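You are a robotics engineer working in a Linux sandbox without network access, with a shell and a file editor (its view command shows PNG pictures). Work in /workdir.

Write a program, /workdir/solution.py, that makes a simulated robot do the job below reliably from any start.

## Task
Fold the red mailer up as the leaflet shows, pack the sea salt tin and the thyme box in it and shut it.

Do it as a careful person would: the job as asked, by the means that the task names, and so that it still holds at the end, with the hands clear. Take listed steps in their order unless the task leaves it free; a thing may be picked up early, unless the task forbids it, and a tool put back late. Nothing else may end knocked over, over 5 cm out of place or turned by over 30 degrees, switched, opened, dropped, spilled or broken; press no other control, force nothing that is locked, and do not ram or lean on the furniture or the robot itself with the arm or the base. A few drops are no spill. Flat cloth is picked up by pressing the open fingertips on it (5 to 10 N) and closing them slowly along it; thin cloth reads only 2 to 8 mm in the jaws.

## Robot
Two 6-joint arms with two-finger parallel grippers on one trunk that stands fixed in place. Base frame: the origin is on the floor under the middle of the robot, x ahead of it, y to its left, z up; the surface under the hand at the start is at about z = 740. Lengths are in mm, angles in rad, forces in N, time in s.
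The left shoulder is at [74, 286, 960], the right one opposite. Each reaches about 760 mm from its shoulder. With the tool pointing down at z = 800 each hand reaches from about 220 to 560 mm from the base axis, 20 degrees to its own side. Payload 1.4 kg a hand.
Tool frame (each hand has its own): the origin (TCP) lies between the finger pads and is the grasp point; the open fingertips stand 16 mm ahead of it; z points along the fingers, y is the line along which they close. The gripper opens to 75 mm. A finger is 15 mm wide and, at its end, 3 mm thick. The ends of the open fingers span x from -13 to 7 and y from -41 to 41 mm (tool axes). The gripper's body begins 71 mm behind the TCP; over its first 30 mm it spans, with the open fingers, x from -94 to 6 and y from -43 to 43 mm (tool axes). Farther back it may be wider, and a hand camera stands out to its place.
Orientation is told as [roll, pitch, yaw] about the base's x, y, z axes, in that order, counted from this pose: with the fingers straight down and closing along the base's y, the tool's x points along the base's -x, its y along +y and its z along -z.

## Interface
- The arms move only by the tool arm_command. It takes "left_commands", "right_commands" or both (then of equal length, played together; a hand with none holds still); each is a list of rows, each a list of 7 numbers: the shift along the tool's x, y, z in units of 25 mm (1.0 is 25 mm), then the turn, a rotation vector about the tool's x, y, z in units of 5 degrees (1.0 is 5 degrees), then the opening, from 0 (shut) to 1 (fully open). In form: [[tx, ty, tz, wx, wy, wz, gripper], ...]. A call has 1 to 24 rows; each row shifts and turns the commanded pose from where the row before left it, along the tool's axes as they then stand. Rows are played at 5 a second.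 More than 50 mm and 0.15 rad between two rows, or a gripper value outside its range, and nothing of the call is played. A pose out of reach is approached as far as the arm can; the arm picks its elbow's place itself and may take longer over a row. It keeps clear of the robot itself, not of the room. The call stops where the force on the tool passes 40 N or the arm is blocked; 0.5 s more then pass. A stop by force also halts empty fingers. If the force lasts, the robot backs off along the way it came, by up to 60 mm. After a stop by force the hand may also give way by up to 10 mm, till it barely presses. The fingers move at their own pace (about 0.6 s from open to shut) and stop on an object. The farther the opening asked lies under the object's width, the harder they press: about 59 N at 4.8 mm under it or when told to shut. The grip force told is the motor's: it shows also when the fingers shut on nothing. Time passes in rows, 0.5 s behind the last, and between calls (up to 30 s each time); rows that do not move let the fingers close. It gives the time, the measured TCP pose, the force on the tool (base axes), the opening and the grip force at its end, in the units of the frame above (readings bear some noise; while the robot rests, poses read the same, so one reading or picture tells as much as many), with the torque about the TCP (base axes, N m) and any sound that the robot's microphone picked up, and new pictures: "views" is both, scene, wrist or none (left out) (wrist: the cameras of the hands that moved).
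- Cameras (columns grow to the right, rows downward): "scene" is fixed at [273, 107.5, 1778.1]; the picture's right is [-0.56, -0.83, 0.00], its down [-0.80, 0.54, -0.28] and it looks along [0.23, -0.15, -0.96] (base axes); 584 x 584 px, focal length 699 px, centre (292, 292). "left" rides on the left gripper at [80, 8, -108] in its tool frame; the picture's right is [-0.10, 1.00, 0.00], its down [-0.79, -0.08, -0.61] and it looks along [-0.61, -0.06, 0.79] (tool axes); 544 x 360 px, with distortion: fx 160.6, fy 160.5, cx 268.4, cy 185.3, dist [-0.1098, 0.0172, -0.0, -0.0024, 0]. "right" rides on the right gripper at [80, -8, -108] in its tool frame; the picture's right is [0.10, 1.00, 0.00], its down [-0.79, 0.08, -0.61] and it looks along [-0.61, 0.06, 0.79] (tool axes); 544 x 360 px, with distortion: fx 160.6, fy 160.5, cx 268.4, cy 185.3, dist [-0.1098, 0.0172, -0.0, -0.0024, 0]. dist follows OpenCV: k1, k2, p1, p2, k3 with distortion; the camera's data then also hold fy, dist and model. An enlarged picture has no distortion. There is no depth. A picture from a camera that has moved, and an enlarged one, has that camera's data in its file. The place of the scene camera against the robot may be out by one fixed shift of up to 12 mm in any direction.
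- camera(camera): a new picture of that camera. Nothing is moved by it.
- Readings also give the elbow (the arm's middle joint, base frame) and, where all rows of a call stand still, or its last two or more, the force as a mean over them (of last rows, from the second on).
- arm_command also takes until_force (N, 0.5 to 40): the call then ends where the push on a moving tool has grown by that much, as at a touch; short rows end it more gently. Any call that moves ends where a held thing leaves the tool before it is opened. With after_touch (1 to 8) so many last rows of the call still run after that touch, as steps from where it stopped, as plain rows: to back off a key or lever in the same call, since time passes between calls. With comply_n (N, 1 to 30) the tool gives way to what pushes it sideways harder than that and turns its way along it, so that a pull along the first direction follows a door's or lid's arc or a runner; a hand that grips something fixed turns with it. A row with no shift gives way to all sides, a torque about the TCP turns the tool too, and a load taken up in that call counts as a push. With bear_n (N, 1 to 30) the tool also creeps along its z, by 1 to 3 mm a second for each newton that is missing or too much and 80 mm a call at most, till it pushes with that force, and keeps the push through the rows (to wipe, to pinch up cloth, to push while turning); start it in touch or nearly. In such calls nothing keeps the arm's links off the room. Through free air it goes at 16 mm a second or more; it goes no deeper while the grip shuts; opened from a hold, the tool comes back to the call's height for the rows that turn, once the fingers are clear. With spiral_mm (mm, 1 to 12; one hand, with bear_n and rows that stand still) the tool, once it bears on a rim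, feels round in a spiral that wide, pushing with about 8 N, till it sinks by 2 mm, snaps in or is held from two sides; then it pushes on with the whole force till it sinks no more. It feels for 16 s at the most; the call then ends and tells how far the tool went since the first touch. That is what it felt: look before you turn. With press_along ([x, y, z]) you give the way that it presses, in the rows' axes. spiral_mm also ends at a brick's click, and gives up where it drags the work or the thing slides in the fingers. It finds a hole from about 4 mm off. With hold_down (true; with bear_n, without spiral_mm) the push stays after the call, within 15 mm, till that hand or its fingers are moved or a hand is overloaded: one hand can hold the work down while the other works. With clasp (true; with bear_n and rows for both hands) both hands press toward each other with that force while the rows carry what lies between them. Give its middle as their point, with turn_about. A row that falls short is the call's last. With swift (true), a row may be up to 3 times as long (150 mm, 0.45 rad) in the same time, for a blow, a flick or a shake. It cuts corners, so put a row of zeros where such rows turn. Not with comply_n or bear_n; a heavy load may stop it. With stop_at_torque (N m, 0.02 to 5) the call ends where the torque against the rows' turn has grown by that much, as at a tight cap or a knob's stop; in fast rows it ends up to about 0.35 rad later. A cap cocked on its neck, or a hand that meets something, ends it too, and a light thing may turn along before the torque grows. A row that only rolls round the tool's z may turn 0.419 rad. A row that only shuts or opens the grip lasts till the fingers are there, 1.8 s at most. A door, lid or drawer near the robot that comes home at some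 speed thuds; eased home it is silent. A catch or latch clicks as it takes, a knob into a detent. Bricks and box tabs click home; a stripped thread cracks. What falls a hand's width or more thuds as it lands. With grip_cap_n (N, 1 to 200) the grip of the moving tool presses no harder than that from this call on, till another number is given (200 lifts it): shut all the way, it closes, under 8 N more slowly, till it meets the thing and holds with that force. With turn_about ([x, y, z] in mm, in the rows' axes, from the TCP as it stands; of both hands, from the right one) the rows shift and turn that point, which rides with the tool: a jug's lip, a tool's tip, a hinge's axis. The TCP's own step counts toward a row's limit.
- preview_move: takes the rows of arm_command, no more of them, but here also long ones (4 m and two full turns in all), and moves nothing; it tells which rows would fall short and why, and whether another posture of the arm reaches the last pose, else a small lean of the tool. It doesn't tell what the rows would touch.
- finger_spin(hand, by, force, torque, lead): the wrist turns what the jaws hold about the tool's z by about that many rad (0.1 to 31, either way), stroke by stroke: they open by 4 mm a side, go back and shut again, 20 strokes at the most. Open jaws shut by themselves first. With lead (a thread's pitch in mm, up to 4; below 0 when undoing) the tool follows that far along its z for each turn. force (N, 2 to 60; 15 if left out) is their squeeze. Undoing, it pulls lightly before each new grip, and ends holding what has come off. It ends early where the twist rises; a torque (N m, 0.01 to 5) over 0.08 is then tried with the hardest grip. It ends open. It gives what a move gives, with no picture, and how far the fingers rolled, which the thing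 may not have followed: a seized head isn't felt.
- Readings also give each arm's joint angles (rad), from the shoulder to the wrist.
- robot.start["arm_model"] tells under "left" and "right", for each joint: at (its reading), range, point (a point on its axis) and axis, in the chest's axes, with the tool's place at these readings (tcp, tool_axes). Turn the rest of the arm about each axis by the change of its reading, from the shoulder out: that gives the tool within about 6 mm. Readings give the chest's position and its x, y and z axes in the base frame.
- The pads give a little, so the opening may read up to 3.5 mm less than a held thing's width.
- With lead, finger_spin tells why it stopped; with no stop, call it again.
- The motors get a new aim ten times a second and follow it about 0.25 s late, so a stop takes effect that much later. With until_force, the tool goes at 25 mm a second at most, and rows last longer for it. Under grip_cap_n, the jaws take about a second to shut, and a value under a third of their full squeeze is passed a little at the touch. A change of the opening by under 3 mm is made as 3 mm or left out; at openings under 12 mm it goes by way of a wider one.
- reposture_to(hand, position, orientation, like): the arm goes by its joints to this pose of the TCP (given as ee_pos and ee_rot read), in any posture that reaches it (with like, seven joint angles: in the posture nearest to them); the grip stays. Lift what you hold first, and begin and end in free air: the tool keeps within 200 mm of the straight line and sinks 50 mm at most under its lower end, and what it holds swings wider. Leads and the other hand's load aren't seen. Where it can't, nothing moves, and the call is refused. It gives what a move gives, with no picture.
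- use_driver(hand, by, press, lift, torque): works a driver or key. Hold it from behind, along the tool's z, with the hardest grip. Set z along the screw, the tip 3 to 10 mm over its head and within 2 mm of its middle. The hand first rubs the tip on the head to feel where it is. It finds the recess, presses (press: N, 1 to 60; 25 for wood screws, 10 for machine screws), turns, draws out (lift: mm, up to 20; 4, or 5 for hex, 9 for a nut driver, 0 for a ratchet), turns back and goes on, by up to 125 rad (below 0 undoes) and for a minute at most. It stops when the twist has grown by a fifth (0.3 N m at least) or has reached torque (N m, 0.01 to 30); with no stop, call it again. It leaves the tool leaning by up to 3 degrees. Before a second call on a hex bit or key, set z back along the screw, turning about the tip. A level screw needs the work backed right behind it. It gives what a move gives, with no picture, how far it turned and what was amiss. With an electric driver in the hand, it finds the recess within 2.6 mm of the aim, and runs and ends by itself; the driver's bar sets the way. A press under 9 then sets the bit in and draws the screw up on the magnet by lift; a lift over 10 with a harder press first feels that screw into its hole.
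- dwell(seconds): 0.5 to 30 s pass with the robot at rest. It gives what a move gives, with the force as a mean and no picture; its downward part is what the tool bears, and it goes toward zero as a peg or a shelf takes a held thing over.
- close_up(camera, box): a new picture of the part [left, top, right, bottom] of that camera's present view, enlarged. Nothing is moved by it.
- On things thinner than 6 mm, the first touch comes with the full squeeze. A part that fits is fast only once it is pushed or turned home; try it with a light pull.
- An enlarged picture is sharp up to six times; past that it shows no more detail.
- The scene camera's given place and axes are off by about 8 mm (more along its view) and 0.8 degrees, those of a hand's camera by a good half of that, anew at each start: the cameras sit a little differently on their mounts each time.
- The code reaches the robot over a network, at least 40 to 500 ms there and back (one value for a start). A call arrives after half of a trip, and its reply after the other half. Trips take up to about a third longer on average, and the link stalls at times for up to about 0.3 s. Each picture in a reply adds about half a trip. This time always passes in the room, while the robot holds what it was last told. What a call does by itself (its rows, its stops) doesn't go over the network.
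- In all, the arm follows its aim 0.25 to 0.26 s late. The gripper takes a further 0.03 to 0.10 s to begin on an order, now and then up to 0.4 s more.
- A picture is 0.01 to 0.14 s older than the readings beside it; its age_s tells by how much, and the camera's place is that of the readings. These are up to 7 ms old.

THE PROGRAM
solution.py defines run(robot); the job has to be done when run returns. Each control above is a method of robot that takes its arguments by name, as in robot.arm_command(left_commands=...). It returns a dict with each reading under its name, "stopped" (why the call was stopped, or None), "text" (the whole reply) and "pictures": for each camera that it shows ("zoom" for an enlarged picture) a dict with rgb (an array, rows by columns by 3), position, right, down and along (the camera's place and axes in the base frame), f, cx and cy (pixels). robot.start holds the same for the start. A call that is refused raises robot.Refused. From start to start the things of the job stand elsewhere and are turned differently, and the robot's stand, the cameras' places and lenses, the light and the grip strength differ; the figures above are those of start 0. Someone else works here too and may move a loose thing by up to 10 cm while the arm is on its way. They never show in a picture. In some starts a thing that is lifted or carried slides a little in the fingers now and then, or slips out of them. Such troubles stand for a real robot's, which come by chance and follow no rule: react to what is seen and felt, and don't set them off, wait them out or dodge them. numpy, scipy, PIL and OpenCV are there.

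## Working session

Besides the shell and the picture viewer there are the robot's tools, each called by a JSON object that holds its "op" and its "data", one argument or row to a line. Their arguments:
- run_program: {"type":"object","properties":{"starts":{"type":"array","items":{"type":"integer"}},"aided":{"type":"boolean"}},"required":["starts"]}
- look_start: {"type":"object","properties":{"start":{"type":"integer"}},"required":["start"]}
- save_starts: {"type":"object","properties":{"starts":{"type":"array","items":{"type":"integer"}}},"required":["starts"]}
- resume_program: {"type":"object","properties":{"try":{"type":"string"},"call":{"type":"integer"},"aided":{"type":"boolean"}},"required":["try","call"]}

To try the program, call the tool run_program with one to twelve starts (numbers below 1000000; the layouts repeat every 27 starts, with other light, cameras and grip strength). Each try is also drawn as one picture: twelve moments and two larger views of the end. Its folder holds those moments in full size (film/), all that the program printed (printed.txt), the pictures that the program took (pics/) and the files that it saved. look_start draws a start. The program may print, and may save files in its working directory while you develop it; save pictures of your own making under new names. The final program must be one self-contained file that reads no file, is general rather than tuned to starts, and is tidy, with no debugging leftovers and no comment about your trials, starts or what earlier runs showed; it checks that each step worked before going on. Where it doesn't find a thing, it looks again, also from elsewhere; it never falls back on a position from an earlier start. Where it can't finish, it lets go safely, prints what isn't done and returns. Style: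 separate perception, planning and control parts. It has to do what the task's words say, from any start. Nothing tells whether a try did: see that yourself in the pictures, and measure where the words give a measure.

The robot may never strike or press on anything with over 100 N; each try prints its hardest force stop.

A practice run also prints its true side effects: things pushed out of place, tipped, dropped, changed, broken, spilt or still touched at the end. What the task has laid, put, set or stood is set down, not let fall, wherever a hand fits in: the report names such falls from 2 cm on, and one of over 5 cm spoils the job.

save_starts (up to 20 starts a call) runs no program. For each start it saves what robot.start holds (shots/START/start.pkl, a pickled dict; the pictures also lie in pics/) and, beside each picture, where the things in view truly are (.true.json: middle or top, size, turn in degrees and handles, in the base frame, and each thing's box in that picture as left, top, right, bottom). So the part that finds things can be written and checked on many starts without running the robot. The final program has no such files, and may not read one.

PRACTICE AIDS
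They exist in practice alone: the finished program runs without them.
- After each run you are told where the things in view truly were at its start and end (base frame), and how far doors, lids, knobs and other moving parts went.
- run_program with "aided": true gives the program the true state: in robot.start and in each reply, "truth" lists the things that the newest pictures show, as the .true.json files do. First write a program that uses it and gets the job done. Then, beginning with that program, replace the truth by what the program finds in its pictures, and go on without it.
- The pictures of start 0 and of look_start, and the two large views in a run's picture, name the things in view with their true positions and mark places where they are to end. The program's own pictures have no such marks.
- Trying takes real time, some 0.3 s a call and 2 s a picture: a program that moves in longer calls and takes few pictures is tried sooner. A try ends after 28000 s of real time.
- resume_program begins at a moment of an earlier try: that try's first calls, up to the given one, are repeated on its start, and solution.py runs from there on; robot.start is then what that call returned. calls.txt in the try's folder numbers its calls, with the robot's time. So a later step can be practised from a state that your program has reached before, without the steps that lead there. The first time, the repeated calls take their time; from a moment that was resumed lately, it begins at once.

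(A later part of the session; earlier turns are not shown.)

{"op": "run_program", "data": {
  "starts": [0,1,2,3,4,9,16,23],
  "aided": true
}}

```text
start 0: the program ran to its end; ended at 1074 s after 555 calls; force stops 0; side effects: none; picture: runs/063_start0/film.png
truly, at the start (base frame, mm): red mailer middle [473.0, -49.0, 741.0], turned -97.0 degrees; sea salt tin middle [374.0, 216.0, 749.0], turned -77.0 degrees; red mailer inside top [477.0, -50.0, 743.0], turned -97.0 degrees; thyme box middle [426.0, -377.0, 749.0], turned 42.0 degrees; red mailer right front ear middle [379.0, -146.0, 741.0], turned to -0.0 degrees (shut 90.0, open 0.0); red mailer right inner wall middle [450.0, -234.0, 741.0], turned to 0.0 degrees (shut 90.0, open 0.0); red mailer right wall top middle [454.0, -201.0, 741.0], turned to 0.0 degrees (shut 90.0, open 0.0); red mailer right outer wall middle [458.0, -167.0, 741.0], turned to -0.0 degrees (shut 90.0, open 0.0); red mailer right back ear middle [541.0, -166.0, 741.0], turned to 0.0 degrees (shut 90.0, open 0.0); red mailer front wall middle [391.0, -39.0, 741.0], turned to 0.0 degrees (shut 90.0, open 0.0); red mailer left front ear middle [406.0, 68.0, 741.0], turned to -0.0 degrees (shut 90.0, open 0.0); red mailer back wall middle [556.0, -60.0, 741.0], turned to -0.0 degrees (shut 90.0, open 0.0); red mailer right lid wing middle [624.0, -168.0, 741.0], turned to 0.0 degrees (shut 90.0, open 0.0); red mailer left outer wall middle [488.0, 69.0, 741.0], turned to -0.0 degrees (shut 90.0, open 0.0); red mailer left wall top middle [493.0, 103.0, 741.0], turned to 0.0 degrees (shut 90.0, open 0.0); red mailer left inner wall middle [497.0, 136.0, 741.0], turned to 0.0 degrees (shut 90.0, open 0.0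)
truly, at the end (base frame, mm): red mailer middle [434.0, 2.0, 741.0], turned -91.0 degrees; sea salt tin middle [443.0, 37.0, 752.0], turned -1.0 degrees; red mailer right wall top middle [433.0, -83.0, 803.0], turned to 81.2 degrees (shut 90.0, open 0.0); red mailer right outer wall middle [433.0, -86.0, 772.0], turned to 89.6 degrees (shut 90.0, open 0.0); red mailer right inner wall middle [433.0, -79.0, 774.0], turned to 98.1 degrees (shut 90.0, open 0.0); red mailer right lid wing middle [434.0, -75.0, 778.0], turned to 89.0 degrees (shut 90.0, open 0.0); red mailer left wall top middle [435.0, 88.0, 802.0], turned to 93.5 degrees (shut 90.0, open 0.0); red mailer left outer wall middle [435.0, 91.0, 772.0], turned to 89.6 degrees (shut 90.0, open 0.0); red mailer left inner wall middle [435.0, 84.0, 772.0], turned to 85.8 degrees (shut 90.0, open 0.0); red mailer left lid wing middle [436.0, 75.0, 778.0], turned to 102.0 degrees (shut 90.0, open 0.0); red mailer left front ear middle [406.0, 88.0, 771.0], turned to 89.5 degrees (shut 90.0, open 0.0); red mailer lid middle [434.0, 2.0, 800.0], turned to 91.5 degrees (shut 90.0, open 0.0); red mailer back wall middle [486.0, 2.0, 772.0], turned to 91.1 degrees (shut 90.0, open 0.0); red mailer tuck flap middle [384.0, 3.0, 771.0], turned to 88.1 degrees (shut 90.0, open 0.0); red mailer front wall middle [381.0, 3.0, 772.0], turned to 89.3 degrees (shut 90.0, open 0.0); bamboo tray middle [500.0, 480.0, 750.0], turned -90.0 degrees
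truly, parts that move: red mailer right front ear turns from 90 (shut) to 0 (open) degrees: -0 at the start, -22.5 to 151.1 on the way, 89.5 at the end; red mailer right inner wall turns from 90 (shut) to 0 (open) degrees: 0 at the start, 0 to 110.4 on the way, 98.1 at the end; red mailer right wall top turns from 90 (shut) to 0 (open) degrees: 0 at the start, 0 to 98 on the way, 81.2 at the end; red mailer right outer wall turns from 90 (shut) to 0 (open) degrees: -0 at the start, -0.2 to 90 on the way, 89.6 at the end; red mailer right back ear turns from 90 (shut) to 0 (open) degrees: 0 at the start, -48.7 to 150.5 on the way, 89.5 at the end; red mailer front wall turns from 90 (shut) to 0 (open) degrees: 0 at the start, 0 to 146.2 on the way, 89.3 at the end; red mailer left front ear turns from 90 (shut) to 0 (open) degrees: -0 at the start, -22.5 to 146.3 on the way, 89.5 at the end; red mailer back wall turns from 90 (shut) to 0 (open) degrees: -0 at the start, -0 to 152.1 on the way, 91.1 at the end
cal0.93 | 18#2 | 20!steer_tuck:the mailer was lost from sight | 20#2 | DONE n=555

start 1: the program ran to its end; ended at 763 s after 403 calls; force stops 1, the hardest at 42 N; side effects: none; picture: runs/063_start1/film.png
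truly, at the start (base frame, mm): red mailer middle [418.0, 39.0, 741.0], turned -77.0 degrees; sea salt tin middle [410.0, 328.0, 749.0], turned 42.0 degrees; red mailer inside top [422.0, 39.0, 743.0], turned -77.0 degrees; thyme box middle [574.0, -185.0, 749.0], turned 106.0 degrees; grooved side middle [390.0, -505.0, 764.0], turned 90.0 degrees; red mailer left front ear middle [314.0, 125.0, 741.0], turned to -0.0 degrees (shut 90.0, open 0.0); red mailer left outer wall middle [391.0, 154.0, 741.0], turned to -0.0 degrees (shut 90.0, open 0.0); red mailer left wall top middle [383.0, 187.0, 741.0], turned to 0.0 degrees (shut 90.0, open 0.0); red mailer left inner wall middle [376.0, 220.0, 741.0], turned to 0.0 degrees (shut 90.0, open 0.0); grooved side middle [460.0, -505.0, 764.0], turned -90.0 degrees; red mailer front wall middle [337.0, 20.0, 741.0], turned to 0.0 degrees (shut 90.0, open 0.0); red mailer left back ear middle [473.0, 162.0, 741.0], turned to 0.0 degrees (shut 90.0, open 0.0); red mailer back wall middle [499.0, 57.0, 741.0], turned to -0.0 degrees (shut 90.0, open 0.0); carved tile middle [550.0, -490.0, 748.0], turned -96.0 degrees; red mailer right front ear middle [363.0, -85.0, 741.0], turned to -0.0 degrees (shut 90.0, open 0.0); red mailer left lid wing middle [556.0, 173.0, 741.0], turned to 0.0 degrees (shut 90.0, open 0.0)
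truly, at the end (base frame, mm): red mailer middle [487.0, -49.0, 789.0], turned -93.0 degrees; sea salt tin middle [391.0, 362.0, 749.0], turned 10.0 degrees; red mailer inside top [490.0, -49.0, 786.0], turned -93.0 degrees; thyme box middle [530.0, -268.0, 749.0], turned -175.0 degrees; red mailer right wall top middle [526.0, -179.0, 811.0], turned to 22.6 degrees (shut 90.0, open 0.0); red mailer right front ear middle [496.0, -135.0, 840.0], turned to 89.1 degrees (shut 90.0, open 0.0); red mailer right outer wall middle [503.0, -158.0, 799.0], turned to 50.2 degrees (shut 90.0, open 0.0); red mailer right inner wall middle [545.0, -157.0, 820.0], turned to 72.1 degrees (shut 90.0, open 0.0); red mailer left inner wall middle [506.0, 134.0, 794.0], turned to 19.6 degrees (shut 90.0, open 0.0); red mailer left front ear middle [487.0, 59.0, 859.0], turned to -9.5 degrees (shut 90.0, open 0.0); red mailer right back ear middle [533.0, -140.0, 766.0], turned to 80.9 degrees (shut 90.0, open 0.0); red mailer left outer wall middle [493.0, 70.0, 789.0], turned to 0.6 degrees (shut 90.0, open 0.0); red mailer front wall middle [485.0, -49.0, 857.0], turned to 71.7 degrees (shut 90.0, open 0.0); red mailer right lid wing middle [617.0, -154.0, 746.0], turned to -8.1 degrees (shut 90.0, open 0.0); red mailer left back ear middle [544.0, 57.0, 744.0], turned to -0.3 degrees (shut 90.0, open 0.0); red mailer back wall middle [541.0, -51.0, 744.0], turned to 68.1 degrees (shut 90.0, open 0.0)
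truly, parts that move: red mailer left front ear turns from 90 (shut) to 0 (open) degrees: -0 at the start, -23.5 to -0 on the way, -9.5 at the end; red mailer left outer wall turns from 90 (shut) to 0 (open) degrees: -0 at the start, -0.1 to 4.4 on the way, 0.6 at the end; red mailer left wall top turns from 90 (shut) to 0 (open) degrees: 0 at the start, 0 to 1.1 on the way, 0.9 at the end; red mailer left inner wall turns from 90 (shut) to 0 (open) degrees: 0 at the start, 0 to 46.7 on the way, 19.6 at the end; red mailer front wall turns from 90 (shut) to 0 (open) degrees: 0 at the start, 0 to 146.6 on the way, 71.7 at the end; red mailer left back ear turns from 90 (shut) to 0 (open) degrees: 0 at the start, -10.9 to 0.9 on the way, -0.3 at the end; red mailer back wall turns from 90 (shut) to 0 (open) degrees: -0 at the start, -0 to 137.6 on the way, 68.1 at the end; red mailer right front ear turns from 90 (shut) to 0 (open) degrees: -0 at the start, -23.5 to 153.2 on the way, 89.1 at the end
cal0.91 | 3!bring_blank:the mailer has moved | 3#2 | 5#2 | 11#2 | 11#3 | 11!roll_side:stopped in row 1 (right hand): the force on the tool passed  | FAILED 11 the mailer was not found n=403

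start 2: the program ran to its end; ended at 614 s after 290 calls; force stops 0; side effects: none; picture: runs/063_start2/film.png
truly, at the start (base frame, mm): red mailer middle [312.0, -124.0, 741.0], turned -118.0 degrees; sea salt tin middle [503.0, 97.0, 749.0], turned -165.0 degrees; red mailer inside top [316.0, -126.0, 743.0], turned -118.0 degrees; thyme box middle [262.0, -390.0, 749.0], turned 76.0 degrees; bamboo tray middle [399.0, 430.0, 750.0], turned -90.0 degrees; red mailer right inner wall middle [223.0, -287.0, 741.0], turned to 0.0 degrees (shut 90.0, open 0.0); red mailer right wall top middle [239.0, -258.0, 741.0], turned to 0.0 degrees (shut 90.0, open 0.0); red mailer right outer wall middle [255.0, -229.0, 741.0], turned to -0.0 degrees (shut 90.0, open 0.0); red mailer right back ear middle [332.0, -258.0, 741.0], turned to 0.0 degrees (shut 90.0, open 0.0); red mailer right front ear middle [189.0, -180.0, 741.0], turned to -0.0 degrees (shut 90.0, open 0.0); red mailer right lid wing middle [409.0, -290.0, 741.0], turned to 0.0 degrees (shut 90.0, open 0.0); red mailer back wall middle [385.0, -164.0, 741.0], turned to -0.0 degrees (shut 90.0, open 0.0); red mailer front wall middle [240.0, -84.0, 741.0], turned to 0.0 degrees (shut 90.0, open 0.0); red mailer lid middle [457.0, -202.0, 741.0], turned to -0.0 degrees (shut 90.0, open 0.0); red mailer tuck flap middle [525.0, -239.0, 741.0], turned to -0.0 degrees (shut 90.0, open 0.0); red mailer left back ear middle [435.0, -68.0, 741.0], turned to 0.0 degrees (shut 90.0, open 0.0)
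truly, at the end (base frame, mm): red mailer middle [406.0, -47.0, 741.0], turned -90.0 degrees; sea salt tin middle [537.0, 196.0, 749.0], turned 165.0 degrees; red mailer inside top [410.0, -47.0, 743.0], turned -90.0 degrees; thyme box middle [262.0, -390.0, 749.0], turned 76.0 degrees; red mailer right inner wall middle [406.0, -231.0, 753.0], turned to 19.5 degrees (shut 90.0, open 0.0); red mailer left inner wall middle [407.0, 137.0, 753.0], turned to 20.8 degrees (shut 90.0, open 0.0); red mailer right lid wing middle [491.0, -147.0, 849.0], turned to 2.5 degrees (shut 90.0, open 0.0); red mailer left lid wing middle [494.0, 52.0, 848.0], turned to -3.0 degrees (shut 90.0, open 0.0); red mailer right wall top middle [406.0, -200.0, 742.0], turned to 0.9 degrees (shut 90.0, open 0.0); red mailer left wall top middle [407.0, 106.0, 742.0], turned to -0.1 degrees (shut 90.0, open 0.0); red mailer right back ear middle [461.0, -154.0, 771.0], turned to 15.9 degrees (shut 90.0, open 0.0); red mailer left back ear middle [471.0, 61.0, 768.0], turned to -7.4 degrees (shut 90.0, open 0.0); red mailer right outer wall middle [406.0, -166.0, 742.0], turned to 0.3 degrees (shut 90.0, open 0.0); red mailer left outer wall middle [407.0, 72.0, 742.0], turned to 0.3 degrees (shut 90.0, open 0.0); red mailer right front ear middle [348.0, -154.0, 770.0], turned to -10.0 degrees (shut 90.0, open 0.0); red mailer left front ear middle [349.0, 61.0, 770.0], turned to -10.0 degrees (shut 90.0, open 0.0)
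truly, parts that move: red mailer right inner wall turns from 90 (shut) to 0 (open) degrees: 0 at the start, 0 to 47 on the way, 19.5 at the end; red mailer right wall top turns from 90 (shut) to 0 (open) degrees: 0 at the start, -0.5 to 1 on the way, 0.9 at the end; red mailer right outer wall turns from 90 (shut) to 0 (open) degrees: -0 at the start, -0.4 to 1.3 on the way, 0.3 at the end; red mailer right back ear turns from 90 (shut) to 0 (open) degrees: 0 at the start, -19.1 to 43.1 on the way, 15.9 at the end; red mailer right front ear turns from 90 (shut) to 0 (open) degrees: -0 at the start, -22.8 to 0.1 on the way, -10 at the end; red mailer right lid wing turns from 90 (shut) to 0 (open) degrees: 0 at the start, -0.2 to 13.3 on the way, 2.5 at the end; red mailer back wall turns from 90 (shut) to 0 (open) degrees: -0 at the start, -0.2 to 143.2 on the way, 72.6 at the end; red mailer front wall turns from 90 (shut) to 0 (open) degrees: 0 at the start, 0 to 146.3 on the way, 87.2 at the end
cal0.91 | 5#2 | 9#2 | 9#3 | 9#4 | 9#5 | FAILED 9 it does not hold n=290

start 3: the program ran to its end; ended at 611 s after 378 calls; force stops 1, the hardest at 44 N; side effects: none; picture: runs/063_start3/film.png
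truly, at the start (base frame, mm): red mailer middle [395.0, 116.0, 741.0], turned -111.0 degrees; sea salt tin middle [611.0, 230.0, 749.0], turned -33.0 degrees; red mailer inside top [399.0, 115.0, 743.0], turned -111.0 degrees; thyme box middle [496.0, -258.0, 749.0], turned -18.0 degrees; grooved side middle [339.0, -505.0, 764.0], turned 90.0 degrees; red mailer left front ear middle [358.0, 246.0, 741.0], turned to -0.0 degrees (shut 90.0, open 0.0); red mailer front wall middle [318.0, 146.0, 741.0], turned to 0.0 degrees (shut 90.0, open 0.0); grooved side middle [410.0, -505.0, 764.0], turned -90.0 degrees; red mailer left outer wall middle [438.0, 227.0, 741.0], turned to -0.0 degrees (shut 90.0, open 0.0); red mailer left wall top middle [450.0, 259.0, 741.0], turned to 0.0 degrees (shut 90.0, open 0.0); red mailer left inner wall middle [462.0, 290.0, 741.0], turned to 0.0 degrees (shut 90.0, open 0.0); red mailer right front ear middle [281.0, 45.0, 741.0], turned to -0.0 degrees (shut 90.0, open 0.0); red mailer left back ear middle [510.0, 188.0, 741.0], turned to 0.0 degrees (shut 90.0, open 0.0); red mailer back wall middle [473.0, 86.0, 741.0], turned to -0.0 degrees (shut 90.0, open 0.0); carved tile middle [499.0, -490.0, 748.0], turned -96.0 degrees; red mailer right outer wall middle [353.0, 5.0, 741.0], turned to -0.0 degrees (shut 90.0, open 0.0)
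truly, at the end (base frame, mm): red mailer middle [380.0, 5.0, 741.0], turned -76.0 degrees; sea salt tin middle [611.0, 230.0, 749.0], turned -33.0 degrees; red mailer inside top [383.0, 6.0, 743.0], turned -76.0 degrees; thyme box middle [536.0, -269.0, 749.0], turned 4.0 degrees; red mailer left lid wing middle [438.0, 121.0, 849.0], turned to -11.0 degrees (shut 90.0, open 0.0); red mailer right wall top middle [409.0, -118.0, 792.0], turned to 41.7 degrees (shut 90.0, open 0.0); red mailer right inner wall middle [403.0, -91.0, 806.0], turned to 67.7 degrees (shut 90.0, open 0.0); red mailer right lid wing middle [476.0, -73.0, 851.0], turned to 12.3 degrees (shut 90.0, open 0.0); red mailer right outer wall middle [405.0, -100.0, 765.0], turned to 50.1 degrees (shut 90.0, open 0.0); red mailer left back ear middle [417.0, 125.0, 768.0], turned to -13.5 degrees (shut 90.0, open 0.0); red mailer right front ear middle [360.0, -87.0, 777.0], turned to 88.1 degrees (shut 90.0, open 0.0); red mailer right back ear middle [436.0, -71.0, 775.0], turned to 82.5 degrees (shut 90.0, open 0.0); red mailer tuck flap middle [475.0, 28.0, 925.0], turned to 0.0 degrees (shut 90.0, open 0.0); red mailer left inner wall middle [336.0, 184.0, 752.0], turned to 20.1 degrees (shut 90.0, open 0.0); red mailer lid middle [457.0, 24.0, 850.0], turned to -0.4 degrees (shut 90.0, open 0.0); red mailer left wall top middle [344.0, 154.0, 742.0], turned to 0.1 degrees (shut 90.0, open 0.0)
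truly, parts that move: red mailer left front ear turns from 90 (shut) to 0 (open) degrees: -0 at the start, -23 to 0.1 on the way, -9.7 at the end; red mailer front wall turns from 90 (shut) to 0 (open) degrees: 0 at the start, 0 to 146.4 on the way, 70.1 at the end; red mailer left outer wall turns from 90 (shut) to 0 (open) degrees: -0 at the start, -0.1 to 0.9 on the way, -0 at the end; red mailer left wall top turns from 90 (shut) to 0 (open) degrees: 0 at the start, -0.2 to 0.1 on the way, 0.1 at the end; red mailer left inner wall turns from 90 (shut) to 0 (open) degrees: 0 at the start, 0 to 47.4 on the way, 20.1 at the end; red mailer right front ear turns from 90 (shut) to 0 (open) degrees: -0 at the start, -23 to 153.3 on the way, 88.1 at the end; red mailer left back ear turns from 90 (shut) to 0 (open) degrees: 0 at the start, -30.1 to 0.1 on the way, -13.5 at the end; red mailer back wall turns from 90 (shut) to 0 (open) degrees: -0 at the start, -0 to 147.5 on the way, 76.2 at the end
cal0.95 | 11!roll_side:stopped in row 3 (right hand): the force on the tool passed  | 11#2 | 11!hold_front:the front wall is not held | 11#3 | 11!hold_front:the front wall is not held | 11#4 | 11!hold_front:the front wall is not held | 11#5 | 11!hold_front:the front wall is not held | FAILED 11 the front wall is not held n=378

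start 4: the program ran to its end; ended at 626 s after 398 calls; force stops 1, the hardest at 42 N; side effects: none; picture: runs/063_start4/film.png
truly, at the start (base frame, mm): red mailer middle [416.0, 174.0, 741.0], turned -148.0 degrees; sea salt tin middle [316.0, 347.0, 749.0], turned 97.0 degrees; red mailer inside top [419.0, 170.0, 743.0], turned -148.0 degrees; thyme box middle [511.0, -260.0, 749.0], turned -115.0 degrees; grooved side middle [410.0, -455.0, 764.0], turned -90.0 degrees; grooved side middle [340.0, -455.0, 764.0], turned 90.0 degrees; carved tile middle [500.0, -440.0, 748.0], turned -96.0 degrees; carved tile middle [500.0, -520.0, 748.0], turned -86.0 degrees; red mailer front wall middle [372.0, 244.0, 741.0], turned to 0.0 degrees (shut 90.0, open 0.0); red mailer right front ear middle [282.0, 185.0, 741.0], turned to -0.0 degrees (shut 90.0, open 0.0); red mailer right outer wall middle [316.0, 110.0, 741.0], turned to -0.0 degrees (shut 90.0, open 0.0); carved tile middle [580.0, -480.0, 748.0], turned -88.0 degrees; red mailer right wall top middle [287.0, 92.0, 741.0], turned to 0.0 degrees (shut 90.0, open 0.0); red mailer left front ear middle [464.0, 300.0, 741.0], turned to -0.0 degrees (shut 90.0, open 0.0); red mailer right inner wall middle [259.0, 74.0, 741.0], turned to 0.0 degrees (shut 90.0, open 0.0); red mailer left outer wall middle [517.0, 238.0, 741.0], turned to -0.0 degrees (shut 90.0, open 0.0)
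truly, at the end (base frame, mm): red mailer middle [462.0, -21.0, 741.0], turned -89.0 degrees; sea salt tin middle [316.0, 347.0, 749.0], turned 97.0 degrees; red mailer inside top [466.0, -21.0, 743.0], turned -89.0 degrees; thyme box middle [512.0, -260.0, 749.0], turned -115.0 degrees; red mailer right wall top middle [464.0, -147.0, 794.0], turned to 23.5 degrees (shut 90.0, open 0.0); red mailer left lid wing middle [542.0, 80.0, 850.0], turned to -10.5 degrees (shut 90.0, open 0.0); red mailer right inner wall middle [464.0, -121.0, 811.0], turned to 75.5 degrees (shut 90.0, open 0.0); red mailer right lid wing middle [522.0, -107.0, 855.0], turned to 63.9 degrees (shut 90.0, open 0.0); red mailer right outer wall middle [464.0, -128.0, 766.0], turned to 52.9 degrees (shut 90.0, open 0.0); red mailer right back ear middle [500.0, -107.0, 775.0], turned to 84.9 degrees (shut 90.0, open 0.0); red mailer right front ear middle [425.0, -107.0, 776.0], turned to 88.8 degrees (shut 90.0, open 0.0); red mailer left inner wall middle [458.0, 163.0, 751.0], turned to 19.0 degrees (shut 90.0, open 0.0); red mailer left back ear middle [523.0, 88.0, 769.0], turned to -11.6 degrees (shut 90.0, open 0.0); red mailer tuck flap middle [558.0, -19.0, 926.0], turned to 0.1 degrees (shut 90.0, open 0.0); red mailer left wall top middle [459.0, 132.0, 742.0], turned to -0.2 degrees (shut 90.0, open 0.0); carved tile middle [500.0, -440.0, 748.0], turned -96.0 degrees
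truly, parts that move: red mailer front wall turns from 90 (shut) to 0 (open) degrees: 0 at the start, 0 to 145.9 on the way, 73.1 at the end; red mailer right front ear turns from 90 (shut) to 0 (open) degrees: -0 at the start, -21.8 to 151 on the way, 88.8 at the end; red mailer right outer wall turns from 90 (shut) to 0 (open) degrees: -0 at the start, -0.2 to 92.1 on the way, 52.9 at the end; red mailer right wall top turns from 90 (shut) to 0 (open) degrees: 0 at the start, -0.2 to 64 on the way, 23.5 at the end; red mailer left front ear turns from 90 (shut) to 0 (open) degrees: -0 at the start, -21.8 to -0 on the way, -8.2 at the end; red mailer right inner wall turns from 90 (shut) to 0 (open) degrees: 0 at the start, 0 to 124.4 on the way, 75.5 at the end; red mailer left outer wall turns from 90 (shut) to 0 (open) degrees: -0 at the start, -0.1 to 4.9 on the way, 0.2 at the end; red mailer left wall top turns from 90 (shut) to 0 (open) degrees: 0 at the start, -0.2 to 0.2 on the way, -0.2 at the end
cal0.91 | 5#2 | 11#2 | 11!roll_side:stopped in row 1 (right hand): the force on the tool passed  | 11#3 | 11!hold_front:the front wall is not held | 11#4 | 11!hold_front:the mailer was lost from sight | 11#5 | 11!hold_front:the mailer was lost from sight | FAILED 11 the mailer was lost from sight n=398

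start 9: the program ran to its end; ended at 985 s after 563 calls; force stops 0; side effects: none; picture: runs/063_start9/film.png
truly, at the start (base frame, mm): red mailer middle [419.0, -27.0, 741.0], turned -90.0 degrees; sea salt tin middle [388.0, 271.0, 749.0], turned 149.0 degrees; red mailer inside top [423.0, -27.0, 743.0], turned -90.0 degrees; thyme box middle [570.0, -241.0, 749.0], turned -82.0 degrees; grooved side middle [339.0, -555.0, 764.0], turned 90.0 degrees; red mailer left front ear middle [337.0, 81.0, 741.0], turned to -0.0 degrees (shut 90.0, open 0.0); grooved side middle [410.0, -555.0, 764.0], turned -90.0 degrees; red mailer left inner wall middle [419.0, 159.0, 741.0], turned to 0.0 degrees (shut 90.0, open 0.0); red mailer left wall top middle [419.0, 126.0, 741.0], turned to 0.0 degrees (shut 90.0, open 0.0); red mailer left outer wall middle [419.0, 92.0, 741.0], turned to -0.0 degrees (shut 90.0, open 0.0); red mailer front wall middle [336.0, -27.0, 741.0], turned to 0.0 degrees (shut 90.0, open 0.0); red mailer left back ear middle [501.0, 81.0, 741.0], turned to 0.0 degrees (shut 90.0, open 0.0); carved tile middle [499.0, -540.0, 748.0], turned -96.0 degrees; carved tile middle [499.0, -620.0, 748.0], turned -86.0 degrees; red mailer back wall middle [502.0, -27.0, 741.0], turned to -0.0 degrees (shut 90.0, open 0.0); red mailer right inner wall middle [419.0, -213.0, 741.0], turned to 0.0 degrees (shut 90.0, open 0.0)
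truly, at the end (base frame, mm): red mailer middle [427.0, 4.0, 741.0], turned -89.0 degrees; sea salt tin middle [435.0, 38.0, 752.0], turned -180.0 degrees; thyme box middle [433.0, -29.0, 752.0], turned 0.0 degrees; red mailer right wall top middle [428.0, -81.0, 802.0], turned to 93.6 degrees (shut 90.0, open 0.0); red mailer left wall top middle [426.0, 89.0, 802.0], turned to 90.6 degrees (shut 90.0, open 0.0); red mailer right outer wall middle [428.0, -84.0, 772.0], turned to 89.6 degrees (shut 90.0, open 0.0); red mailer left outer wall middle [426.0, 93.0, 772.0], turned to 89.5 degrees (shut 90.0, open 0.0); red mailer right inner wall middle [428.0, -77.0, 772.0], turned to 85.8 degrees (shut 90.0, open 0.0); red mailer right lid wing middle [429.0, -72.0, 778.0], turned to 92.9 degrees (shut 90.0, open 0.0); red mailer left lid wing middle [427.0, 82.0, 778.0], turned to 89.1 degrees (shut 90.0, open 0.0); red mailer left inner wall middle [426.0, 86.0, 772.0], turned to 88.7 degrees (shut 90.0, open 0.0); red mailer left front ear middle [396.0, 89.0, 771.0], turned to 89.5 degrees (shut 90.0, open 0.0); red mailer lid middle [428.0, 4.0, 800.0], turned to 91.5 degrees (shut 90.0, open 0.0); red mailer back wall middle [479.0, 5.0, 772.0], turned to 91.1 degrees (shut 90.0, open 0.0); red mailer tuck flap middle [377.0, 4.0, 771.0], turned to 88.1 degrees (shut 90.0, open 0.0); red mailer front wall middle [374.0, 3.0, 772.0], turned to 89.3 degrees (shut 90.0, open 0.0)
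truly, parts that move: red mailer left front ear turns from 90 (shut) to 0 (open) degrees: -0 at the start, -23.1 to 149.7 on the way, 89.5 at the end; red mailer left inner wall turns from 90 (shut) to 0 (open) degrees: 0 at the start, 0 to 111.1 on the way, 88.7 at the end; red mailer left wall top turns from 90 (shut) to 0 (open) degrees: 0 at the start, -0.2 to 98.2 on the way, 90.6 at the end; red mailer left outer wall turns from 90 (shut) to 0 (open) degrees: -0 at the start, -0.1 to 90.2 on the way, 89.5 at the end; red mailer front wall turns from 90 (shut) to 0 (open) degrees: 0 at the start, 0 to 146.4 on the way, 89.3 at the end; red mailer left back ear turns from 90 (shut) to 0 (open) degrees: 0 at the start, -23.8 to 147.9 on the way, 89.5 at the end; red mailer back wall turns from 90 (shut) to 0 (open) degrees: -0 at the start, -0 to 145 on the way, 91.1 at the end; red mailer right inner wall turns from 90 (shut) to 0 (open) degrees: 0 at the start, 0 to 105 on the way, 85.8 at the end
cal0.95 | DONE n=563

start 16: the program ran to its end; ended at 654 s after 390 calls; force stops 1, the hardest at 43 N; side effects: none; picture: runs/063_start16/film.png
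truly, at the start (base frame, mm): red mailer middle [488.0, -40.0, 741.0], turned -78.0 degrees; sea salt tin middle [743.0, 226.0, 749.0], turned 4.0 degrees; red mailer inside top [492.0, -39.0, 743.0], turned -78.0 degrees; thyme box middle [472.0, -283.0, 749.0], turned -21.0 degrees; grooved side middle [439.0, -605.0, 764.0], turned 90.0 degrees; grooved side middle [510.0, -605.0, 764.0], turned -90.0 degrees; bamboo tray middle [550.0, 480.0, 750.0], turned -90.0 degrees; red mailer left inner wall middle [450.0, 142.0, 741.0], turned to 0.0 degrees (shut 90.0, open 0.0); red mailer right front ear middle [430.0, -162.0, 741.0], turned to -0.0 degrees (shut 90.0, open 0.0); carved tile middle [599.0, -590.0, 748.0], turned -96.0 degrees; red mailer right inner wall middle [526.0, -222.0, 741.0], turned to 0.0 degrees (shut 90.0, open 0.0); red mailer left wall top middle [457.0, 110.0, 741.0], turned to 0.0 degrees (shut 90.0, open 0.0)
truly, at the end (base frame, mm): red mailer middle [355.0, 10.0, 742.0], turned -90.0 degrees; sea salt tin middle [743.0, 226.0, 749.0], turned 4.0 degrees; red mailer inside top [359.0, 10.0, 743.0], turned -90.0 degrees; thyme box middle [451.0, -361.0, 749.0], turned -7.0 degrees; red mailer left lid wing middle [446.0, 109.0, 846.0], turned to -8.1 degrees (shut 90.0, open 0.0); red mailer right wall top middle [355.0, -120.0, 791.0], turned to 16.1 degrees (shut 90.0, open 0.0); red mailer right inner wall middle [355.0, -100.0, 815.0], turned to 70.6 degrees (shut 90.0, open 0.0); red mailer right lid wing middle [436.0, -88.0, 851.0], turned to 23.4 degrees (shut 90.0, open 0.0); red mailer right outer wall middle [355.0, -99.0, 765.0], turned to 48.9 degrees (shut 90.0, open 0.0); red mailer right back ear middle [395.0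, -80.0, 776.0], turned to 78.8 degrees (shut 90.0, open 0.0); red mailer left inner wall middle [354.0, 194.0, 750.0], turned to 17.6 degrees (shut 90.0, open 0.0); red mailer left back ear middle [420.0, 117.0, 768.0], turned to -11.5 degrees (shut 90.0, open 0.0); red mailer right front ear middle [315.0, -76.0, 777.0], turned to 89.5 degrees (shut 90.0, open 0.0); red mailer left wall top middle [355.0, 163.0, 742.0], turned to -0.5 degrees (shut 90.0, open 0.0); red mailer left outer wall middle [355.0, 129.0, 742.0], turned to 0.0 degrees (shut 90.0, open 0.0); red mailer tuck flap middle [471.0, 10.0, 920.0], turned to 0.1 degrees (shut 90.0, open 0.0)
truly, parts that move: red mailer left inner wall turns from 90 (shut) to 0 (open) degrees: 0 at the start, -0.1 to 50.1 on the way, 17.6 at the end; red mailer right front ear turns from 90 (shut) to 0 (open) degrees: -0 at the start, -24.1 to 152.5 on the way, 89.5 at the end; red mailer right inner wall turns from 90 (shut) to 0 (open) degrees: 0 at the start, 0 to 121.8 on the way, 70.6 at the end; red mailer left wall top turns from 90 (shut) to 0 (open) degrees: 0 at the start, -0.5 to 0.4 on the way, -0.5 at the end; red mailer right wall top turns from 90 (shut) to 0 (open) degrees: 0 at the start, -6.4 to 67.3 on the way, 16.1 at the end; red mailer right outer wall turns from 90 (shut) to 0 (open) degrees: -0 at the start, -0.3 to 90.4 on the way, 48.9 at the end; red mailer front wall turns from 90 (shut) to 0 (open) degrees: 0 at the start, 0 to 146.8 on the way, 70.7 at the end; red mailer left front ear turns from 90 (shut) to 0 (open) degrees: -0 at the start, -24.1 to -0 on the way, -11.1 at the end
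cal0.93 | 5#2 | 11#2 | 11!roll_side:stopped in row 1 (right hand): the force on the tool passed  | 11#3 | 11!hold_front:the front wall is not held | 11#4 | 11!hold_front:the front wall is not held | 11#5 | 11!hold_front:the mailer was lost from sight | FAILED 11 the mailer was lost from sight n=390

start 23: the program ran to its end; ended at 952 s after 571 calls; force stops 0; side effects: none; picture: runs/063_start23/film.png
truly, at the start (base frame, mm): red mailer middle [368.0, -76.0, 741.0], turned -98.0 degrees; sea salt tin middle [533.0, 154.0, 749.0], turned -153.0 degrees; red mailer inside top [372.0, -77.0, 743.0], turned -98.0 degrees; thyme box middle [419.0, -373.0, 749.0], turned 79.0 degrees; grooved side middle [339.0, -605.0, 764.0], turned 90.0 degrees; bamboo tray middle [450.0, 480.0, 750.0], turned -90.0 degrees; grooved side middle [410.0, -605.0, 764.0], turned -90.0 degrees; carved tile middle [499.0, -590.0, 748.0], turned -96.0 degrees; carved tile middle [499.0, -670.0, 748.0], turned -86.0 degrees; carved tile middle [579.0, -630.0, 748.0], turned -88.0 degrees; red mailer right inner wall middle [342.0, -260.0, 741.0], turned to 0.0 degrees (shut 90.0, open 0.0); marble mold base middle [470.0, -860.0, 758.0], turned -90.0 degrees; red mailer left inner wall middle [394.0, 108.0, 741.0], turned to 0.0 degrees (shut 90.0, open 0.0); red mailer right wall top middle [347.0, -227.0, 741.0], turned to 0.0 degrees (shut 90.0, open 0.0); red mailer left wall top middle [390.0, 75.0, 741.0], turned to 0.0 degrees (shut 90.0, open 0.0); red mailer right outer wall middle [352.0, -194.0, 741.0], turned to -0.0 degrees (shut 90.0, open 0.0)
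truly, at the end (base frame, mm): red mailer middle [420.0, 2.0, 741.0], turned -91.0 degrees; thyme box middle [420.0, -36.0, 752.0], turned -179.0 degrees; red mailer right wall top middle [419.0, -84.0, 802.0], turned to 92.7 degrees (shut 90.0, open 0.0); red mailer left wall top middle [422.0, 87.0, 802.0], turned to 93.7 degrees (shut 90.0, open 0.0); red mailer right outer wall middle [419.0, -87.0, 772.0], turned to 89.6 degrees (shut 90.0, open 0.0); red mailer left outer wall middle [422.0, 90.0, 772.0], turned to 89.6 degrees (shut 90.0, open 0.0); red mailer right inner wall middle [419.0, -80.0, 772.0], turned to 86.6 degrees (shut 90.0, open 0.0); red mailer left lid wing middle [423.0, 79.0, 778.0], turned to 89.0 degrees (shut 90.0, open 0.0); red mailer left inner wall middle [422.0, 83.0, 772.0], turned to 85.6 degrees (shut 90.0, open 0.0); red mailer right lid wing middle [420.0, -72.0, 778.0], turned to 97.6 degrees (shut 90.0, open 0.0); red mailer left front ear middle [392.0, 87.0, 771.0], turned to 89.5 degrees (shut 90.0, open 0.0); red mailer lid middle [421.0, 2.0, 800.0], turned to 91.5 degrees (shut 90.0, open 0.0); red mailer back wall middle [472.0, 1.0, 772.0], turned to 91.1 degrees (shut 90.0, open 0.0); red mailer tuck flap middle [370.0, 3.0, 771.0], turned to 88.1 degrees (shut 90.0, open 0.0); red mailer front wall middle [367.0, 3.0, 772.0], turned to 89.3 degrees (shut 90.0, open 0.0); bamboo tray middle [450.0, 480.0, 750.0], turned -90.0 degrees
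truly, parts that move: red mailer right inner wall turns from 90 (shut) to 0 (open) degrees: 0 at the start, 0 to 108.7 on the way, 86.6 at the end; red mailer left inner wall turns from 90 (shut) to 0 (open) degrees: 0 at the start, 0 to 104.5 on the way, 85.6 at the end; red mailer right wall top turns from 90 (shut) to 0 (open) degrees: 0 at the start, -0.1 to 94.1 on the way, 92.7 at the end; red mailer left wall top turns from 90 (shut) to 0 (open) degrees: 0 at the start, -0.4 to 98.1 on the way, 93.7 at the end; red mailer right outer wall turns from 90 (shut) to 0 (open) degrees: -0 at the start, -0.4 to 90.3 on the way, 89.6 at the end; red mailer right back ear turns from 90 (shut) to 0 (open) degrees: 0 at the start, -17.2 to 146.8 on the way, 89.5 at the end; red mailer right front ear turns from 90 (shut) to 0 (open) degrees: -0 at the start, -22.5 to 151.5 on the way, 89.5 at the end; red mailer right lid wing turns from 90 (shut) to 0 (open) degrees: 0 at the start, -9 to 170.7 on the way, 97.6 at the end
cal0.92 | 16!pick:the thyme box has moved | 16#2 | 19#2 | DONE n=571
```

```bash
cd /workdir; for s in 1 2 3 4 16 0 9 23; do echo == $s; ./lg.py 063_start$s 8 11 | grep -v hold_front | head -11 | cut -c1-150 | sed -E 's/ [slr][0-9]+//g; s/ L / /'; done
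```

```text
== 1
208 raise_back:6 @363,24,-126 t19 e-1,-3,0 T18
220 raise_back:16 @387,26,-113 e-3,0,0 bk=138 Lbe=1(-11) Rbe=-7(-6) Lw=-7(-10) Rw=-10
224 raise_back:16 @388,26,-113 e-2,0,0
228 raise_back:16 @388,26,-113 e-3,0,0 ld=-7(-1)
234 raise_back:25 @387,24,-113 e-1,0,0 bk=80 ld=0 Lbe=-1 Rbe=-1 Lw=1
265 fold_ear:7 @398,3,-91 t14 e-1,-1,-1 bk=74(61) Li=14(20) Ri=11(20) Rbe=81
278 fold_ear:7 @398,2,-91 t5 e-1,0,-1 bk=66(61) Rfe=88(89)
319 roll_side:31 @406,-7,-92 e-2,4,-1 bk=68(66) Ro=60(90) Rt=-7(9) Li=21(20) Ri=23(73) Rfe=93(88) Rbe=92(90)
319 ## 11#2
354 roll_side:31 @406,-7,-91 e0,4,0 Ro=51(55) Rt=108(23) Ri=78(73) Rbe=90(81)
354 ## 11#3
== 2
166 raise_back:6 @364,-29,-127 t14 e1,-2,1 T14
179 raise_back:16 @362,-27,-128 e0,-1,1 bk=128(127) Ri=15(20) Rw=2(3)
184 raise_back:16 @362,-27,-128 e0,-1,1 bk=137(135) Rbe=-5(-1)
189 raise_back:16 @362,-27,-129 e0,-2,1 bk=143(142) Ro=5(-0) Lbe=-13(-16) Rbe=-16(-17) Lw=-2(-14)
195 raise_back:25 @362,-28,-129 e1,-1,1 bk=84 Ro=-1(-0) Lbe=-7(-8) Rbe=-4 Lw=-3
227 fold_ear:7 @398,-47,-90 e0,0,0 bk=75(74) Rbe=19
227 ## 9#2
242 fold_ear:7 @398,-47,-90 e0,0,0
242 ## 9#3
257 fold_ear:7 @398,-47,-90 e0,1,0
257 ## 9#4
== 3
155 raise_back:6 @372,26,-128 t16 e1,-2,0 T15
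167 raise_back:16 @372,27,-128 e0,-2,0 bk=130 Lbe=-5(0) Rbe=-5(0)
172 raise_back:16 @371,27,-128 t2 e0,-2,0 bk=137(136) Lw=-1(-8)
177 raise_back:16 @371,27,-128 t2 e0,-2,0 Lbe=-8(-10) Rbe=-11(-10) Lw=-3(-13)
182 raise_back:16 @371,27,-128 t2 e0,-2,0 bk=142(145) Lbe=-8(-24) Rbe=-22(-24) Lw=-5(-22)
188 raise_back:25 @373,26,-128 e0,0,0 bk=87 Lbe=-14 Rbe=-14 Lw=-11
219 fold_ear:7 @405,5,-89 e-1,0,0 bk=78(76) Rbe=85(83) Rw=10(12)
232 fold_ear:7 @404,5,-89 e-1,0,0 Rfe=89(88)
255 ## 11!roll_side:stopped in row 3 (right hand): the force on the tool passed
263 complete:10 @437,-23,-89 e0,1,1 ft=77(75) bk=81 Ro=51(50) Rt=77(42) Ri=86(68)
263 ## 11#2
== 4
166 raise_back:6 @372,34,-128 t16 e1,-3,0 T15
177 raise_back:16 @372,35,-128 e0,-3,0 bk=130 Ro=-5(0)
181 raise_back:16 @372,35,-128 e0,-3,0 bk=135 Lbe=-5(-1) Lw=2(-6)
186 raise_back:16 @371,35,-128 e1,-3,0 bk=140(141) Li=25(19) Lbe=-8(-12) Rbe=-12 Lw=1(-14)
191 raise_back:16 @371,34,-129 e1,-3,-1 bk=145 ld=-6(-4) Lbe=-8(-23) Rbe=-22(-23) Lw=-1(-20)
197 raise_back:25 @373,35,-128 e-1,-1,0 bk=88 ld=-1(-0) Li=20(19) Lbe=-15(-16) Rbe=-16 Lw=-11
229 fold_ear:7 @402,18,-88 t3 e-2,-1,-1 bk=75(72) Rbe=84(74) Rw=2(68)
242 fold_ear:7 @403,17,-88 e-2,0,0 Rfe=90(89) Rbe=76(74)
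283 roll_side:31 @402,-1,-91 e-1,0,0 Ro=50(52) Rt=38(17) Ri=52(74) Rbe=90(74) Rw=5(61)
283 ## 11#2
301 ## 11!roll_side:stopped in row 1 (right hand): the force on the tool passed
== 16
164 raise_back:6 @399,19,-126 t18 e1,-2,0 T19
178 raise_back:16 @398,20,-125 e1,0,1 bk=131
182 raise_back:16 @399,22,-126 e-1,-1,1 Lbe=-7(-2)
187 raise_back:16 @398,21,-126 e0,-1,1 bk=140(142) tk=-6(0) Lbe=-12(-14) Rbe=-13(-14) Lw=1(-13)
192 raise_back:16 @398,21,-126 e0,-1,1 Lbe=-20(-22) Rbe=-21(-22)
198 raise_back:25 @399,19,-126 e1,1,1 bk=86 tk=0 Lbe=-13 Rbe=-13 Lw=-8
225 fold_ear:7 @417,3,-88 e0,0,0 bk=76 Rbe=81(79) Rw=13
238 fold_ear:7 @417,2,-89 e0,1,0 Rfe=90(91)
277 roll_side:31 @416,2,-89 e0,1,1 bk=81 Ro=50(55) Rt=39(35) Ri=69(84) Rbe=87(89)
277 ## 11#2
291 ## 11!roll_side:stopped in row 1 (right hand): the force on the tool passed
== 0
143 raise_back:6 @369,12,-126 t13 e1,-1,1 T12
155 raise_back:16 @370,14,-125 e0,-1,0 bk=133 Ro=7(0) Ri=13 Rbe=-5(0)
160 raise_back:16 @370,14,-125 e0,-1,0 Lbe=-5 Rbe=-7(-5) Lw=-5(-11)
165 raise_back:16 @370,14,-125 e0,-1,0 bk=141(142) Lbe=-13(-16) Rbe=-17(-16) Lw=-13(-18)
170 raise_back:16 @370,14,-125 e0,-1,0 bk=145(148) Li=26(21) Lbe=-25(-30) Rbe=-30 Lw=-20(-25)
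176 raise_back:25 @370,13,-125 e1,0,0 bk=91 Ro=1(0) Li=20(21) Ri=17(20) Lbe=-25 Rbe=-26(-25) Lw=-15
203 fold_ear:7 @402,-9,-90 e1,0,0 bk=80(79) Rbe=85(84)
217 fold_ear:7 @403,-8,-90 e1,1,0 Rfe=91(90)
245 roll_side:31 @405,-8,-89 e0,3,1 bk=90(88) Ro=89(90) Rt=91(81) Ri=86(98) Rbe=90(89)
== 9
169 raise_back:6 @370,17,-128 t15 e1,-2,0 T15
184 raise_back:16 @393,19,-115 e-1,0,0 bk=138(137) Lbe=-6(-7) Rbe=-5(-4) Rw=-7(-8)
189 raise_back:16 @393,19,-115 e-2,0,0
194 raise_back:16 @393,20,-115 e-2,0,0
199 raise_back:16 @393,19,-115 e-2,0,0 Rbe=-11(-10)
207 raise_back:25 @392,17,-115 e1,0,0 bk=85(138)
242 fold_ear:7 @400,-1,-90 t3 e0,1,0 bk=73(70) Rbe=87(86)
258 fold_ear:7 @400,-1,-90 e0,1,0 Rfe=89(88)
290 roll_side:31 @400,-1,-91 e-1,1,0 bk=88 Ro=90 Rt=92(95) Ri=86
== 23
162 raise_back:6 @369,8,-127 t16 e1,-2,0 T15
174 LOST raise_back:16 @391,11,-113 t3 e0,-3,1 bk=139(138) Lbe=0(-8) Rbe=-5(-6) Lw=-5(-4) Rw=-8(-9)
177 raise_back:16 @392,10,-114 e1,-1,0
181 raise_back:16 @392,10,-114 e1,0,0
185 raise_back:16 @392,10,-114 e0,0,0
190 raise_back:16 @392,11,-114 t2 e0,-1,0
198 raise_back:25 @394,8,-114 e0,2,0 bk=85(84) Lbe=-5 Lw=-0(1)
228 fold_ear:7 @400,-10,-92 e0,0,0 bk=72(71) Rbe=86
241 fold_ear:7 @401,-11,-92 e0,0,0 Rfe=88(90)
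272 roll_side:31 @399,-10,-92 e-2,0,0 bk=88 Ro=90 Rt=92(94) Ri=86
```

```bash
cd /workdir && for s in 1 2 4 16 9; do echo == $s; ./lg.py 063_start$s 9 9 full | grep -A14 "L hold_front:16" | head -13 | cut -c1-100 | sed -E 's/ [slr][0-9]+//g; s/fold_ear//; s/ g0//' | tr '\n' ';'; echo; done
```

```text
== 1
250 L hold_front:16 @400,1,-90 e0,1,0 ft=89;251 :4 r m-2,-3,0 F1,0,4;252 :4 r m-1,2,-2 F-1,-11,3;253 :5 r m-1,-9,-2 F1,6,-4;254 :5 r m0,0,-2 F2,7,-6;255 :5 r m-1,-12,-6 F0,3,-6;256 :5 r m3,-4,-5 F-1,-2,-4;257 :5 r m0,0,-2 F1,-2,-6;258 :5 r m3,-2,-4 F5,-6,2;259 :5 r m4,-2,-4 F1,0,-5;260 :5;261 :6 r m1,4,1 F-1,-1,-5;262 :7 r m1,12,0 F-2,-8,0;
== 2
212 L hold_front:16 @398,-47,-90 e0,0,0 ft=88(89);213 :4 r m1,-1,0 F3,13,-5;214 :5 r m2,-14,-5 F4,5,-5;215 :5 r m4,-6,-5 F5,6,-4;216 :5 r m-6,-2,3 F0,5,-6;217 :5 r m1,0,-1 F0,5,-6;218 :5 r m-4,1,4 F0,-1,-6;219 :5 r m1,3,2 F3,-4,4;220 :5 r m-2,5,5 F4,-5,4;221 :5 r m2,2,0 F3,-4,3;222 :5;223 :6 r m4,6,0 F-1,0,-5;224 :7 r m2,12,0 F-3,-9,0;
== 4
213 L hold_front:16 @400,10,-90 e-1,-1,0 ft=87(89);214 :4 r m0,-3,1 F1,-1,4;215 :4 r m1,-1,-5 F1,-12,3;216 :4 r m0,0,-3 F0,2,-5;217 :5 r m4,-5,0 F2,8,-4;218 :5 r m0,2,1 F4,2,4;219 :5 r m7,2,-2 F2,6,-5;220 :5 r m7,5,-1 F5,4,-5;221 :5 r m6,2,1 F3,0,-6;222 :5 r m3,1,1 F8,-5,5;223 :5 r m2,2,2 F8,-5,4;224 :5;225 :6 r m0,4,0 F-2,-1,-5;
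== 16
212 L hold_front:16 @415,-1,-90 e0,0,0 ft=89;213 :4 r m0,-2,2 F0,1,3;214 :5 r m2,0,3 F3,6,-3;215 :5 r m5,0,-1 F2,4,-5;216 :5 r m6,1,-2 F4,7,-4;217 :5 r m-4,0,2 F1,-1,-5;218 :5 r m-1,1,2 F0,-2,-4;219 :5 r m-1,-1,1 F5,-6,3;220 :5;221 :6 r m3,4,2 F-1,-1,-6;222 :7 r m1,13,0 F-1,-10,0;225 L :7 @417,3,-88 e0,0,0 bk=76 Rbe=81(79) Rw=13;
== 9
227 L hold_front:16 @401,-1,-90 e0,1,0 ft=89;228 :4 r m0,0,0 F0,-1,3;229 :5 r m0,-8,-1 F2,7,-4;230 :5 r m1,-1,-1 F1,7,-5;231 :5 r m-2,-9,-2 F0,4,-6;232 :5 r m3,-5,-3 F2,-1,-4;233 :5 r m2,-4,-2 F3,-2,-6;234 :5 r m4,-2,-2 F3,-1,-6;235 :5 r m-1,2,4 F6,-6,4;236 :5 r m2,2,-1 F7,-5,3;237 :5;238 :6 r m3,0,1 F-2,0,-6;239 :7 r m-1,12,-1 F-2,-9,-1;
```

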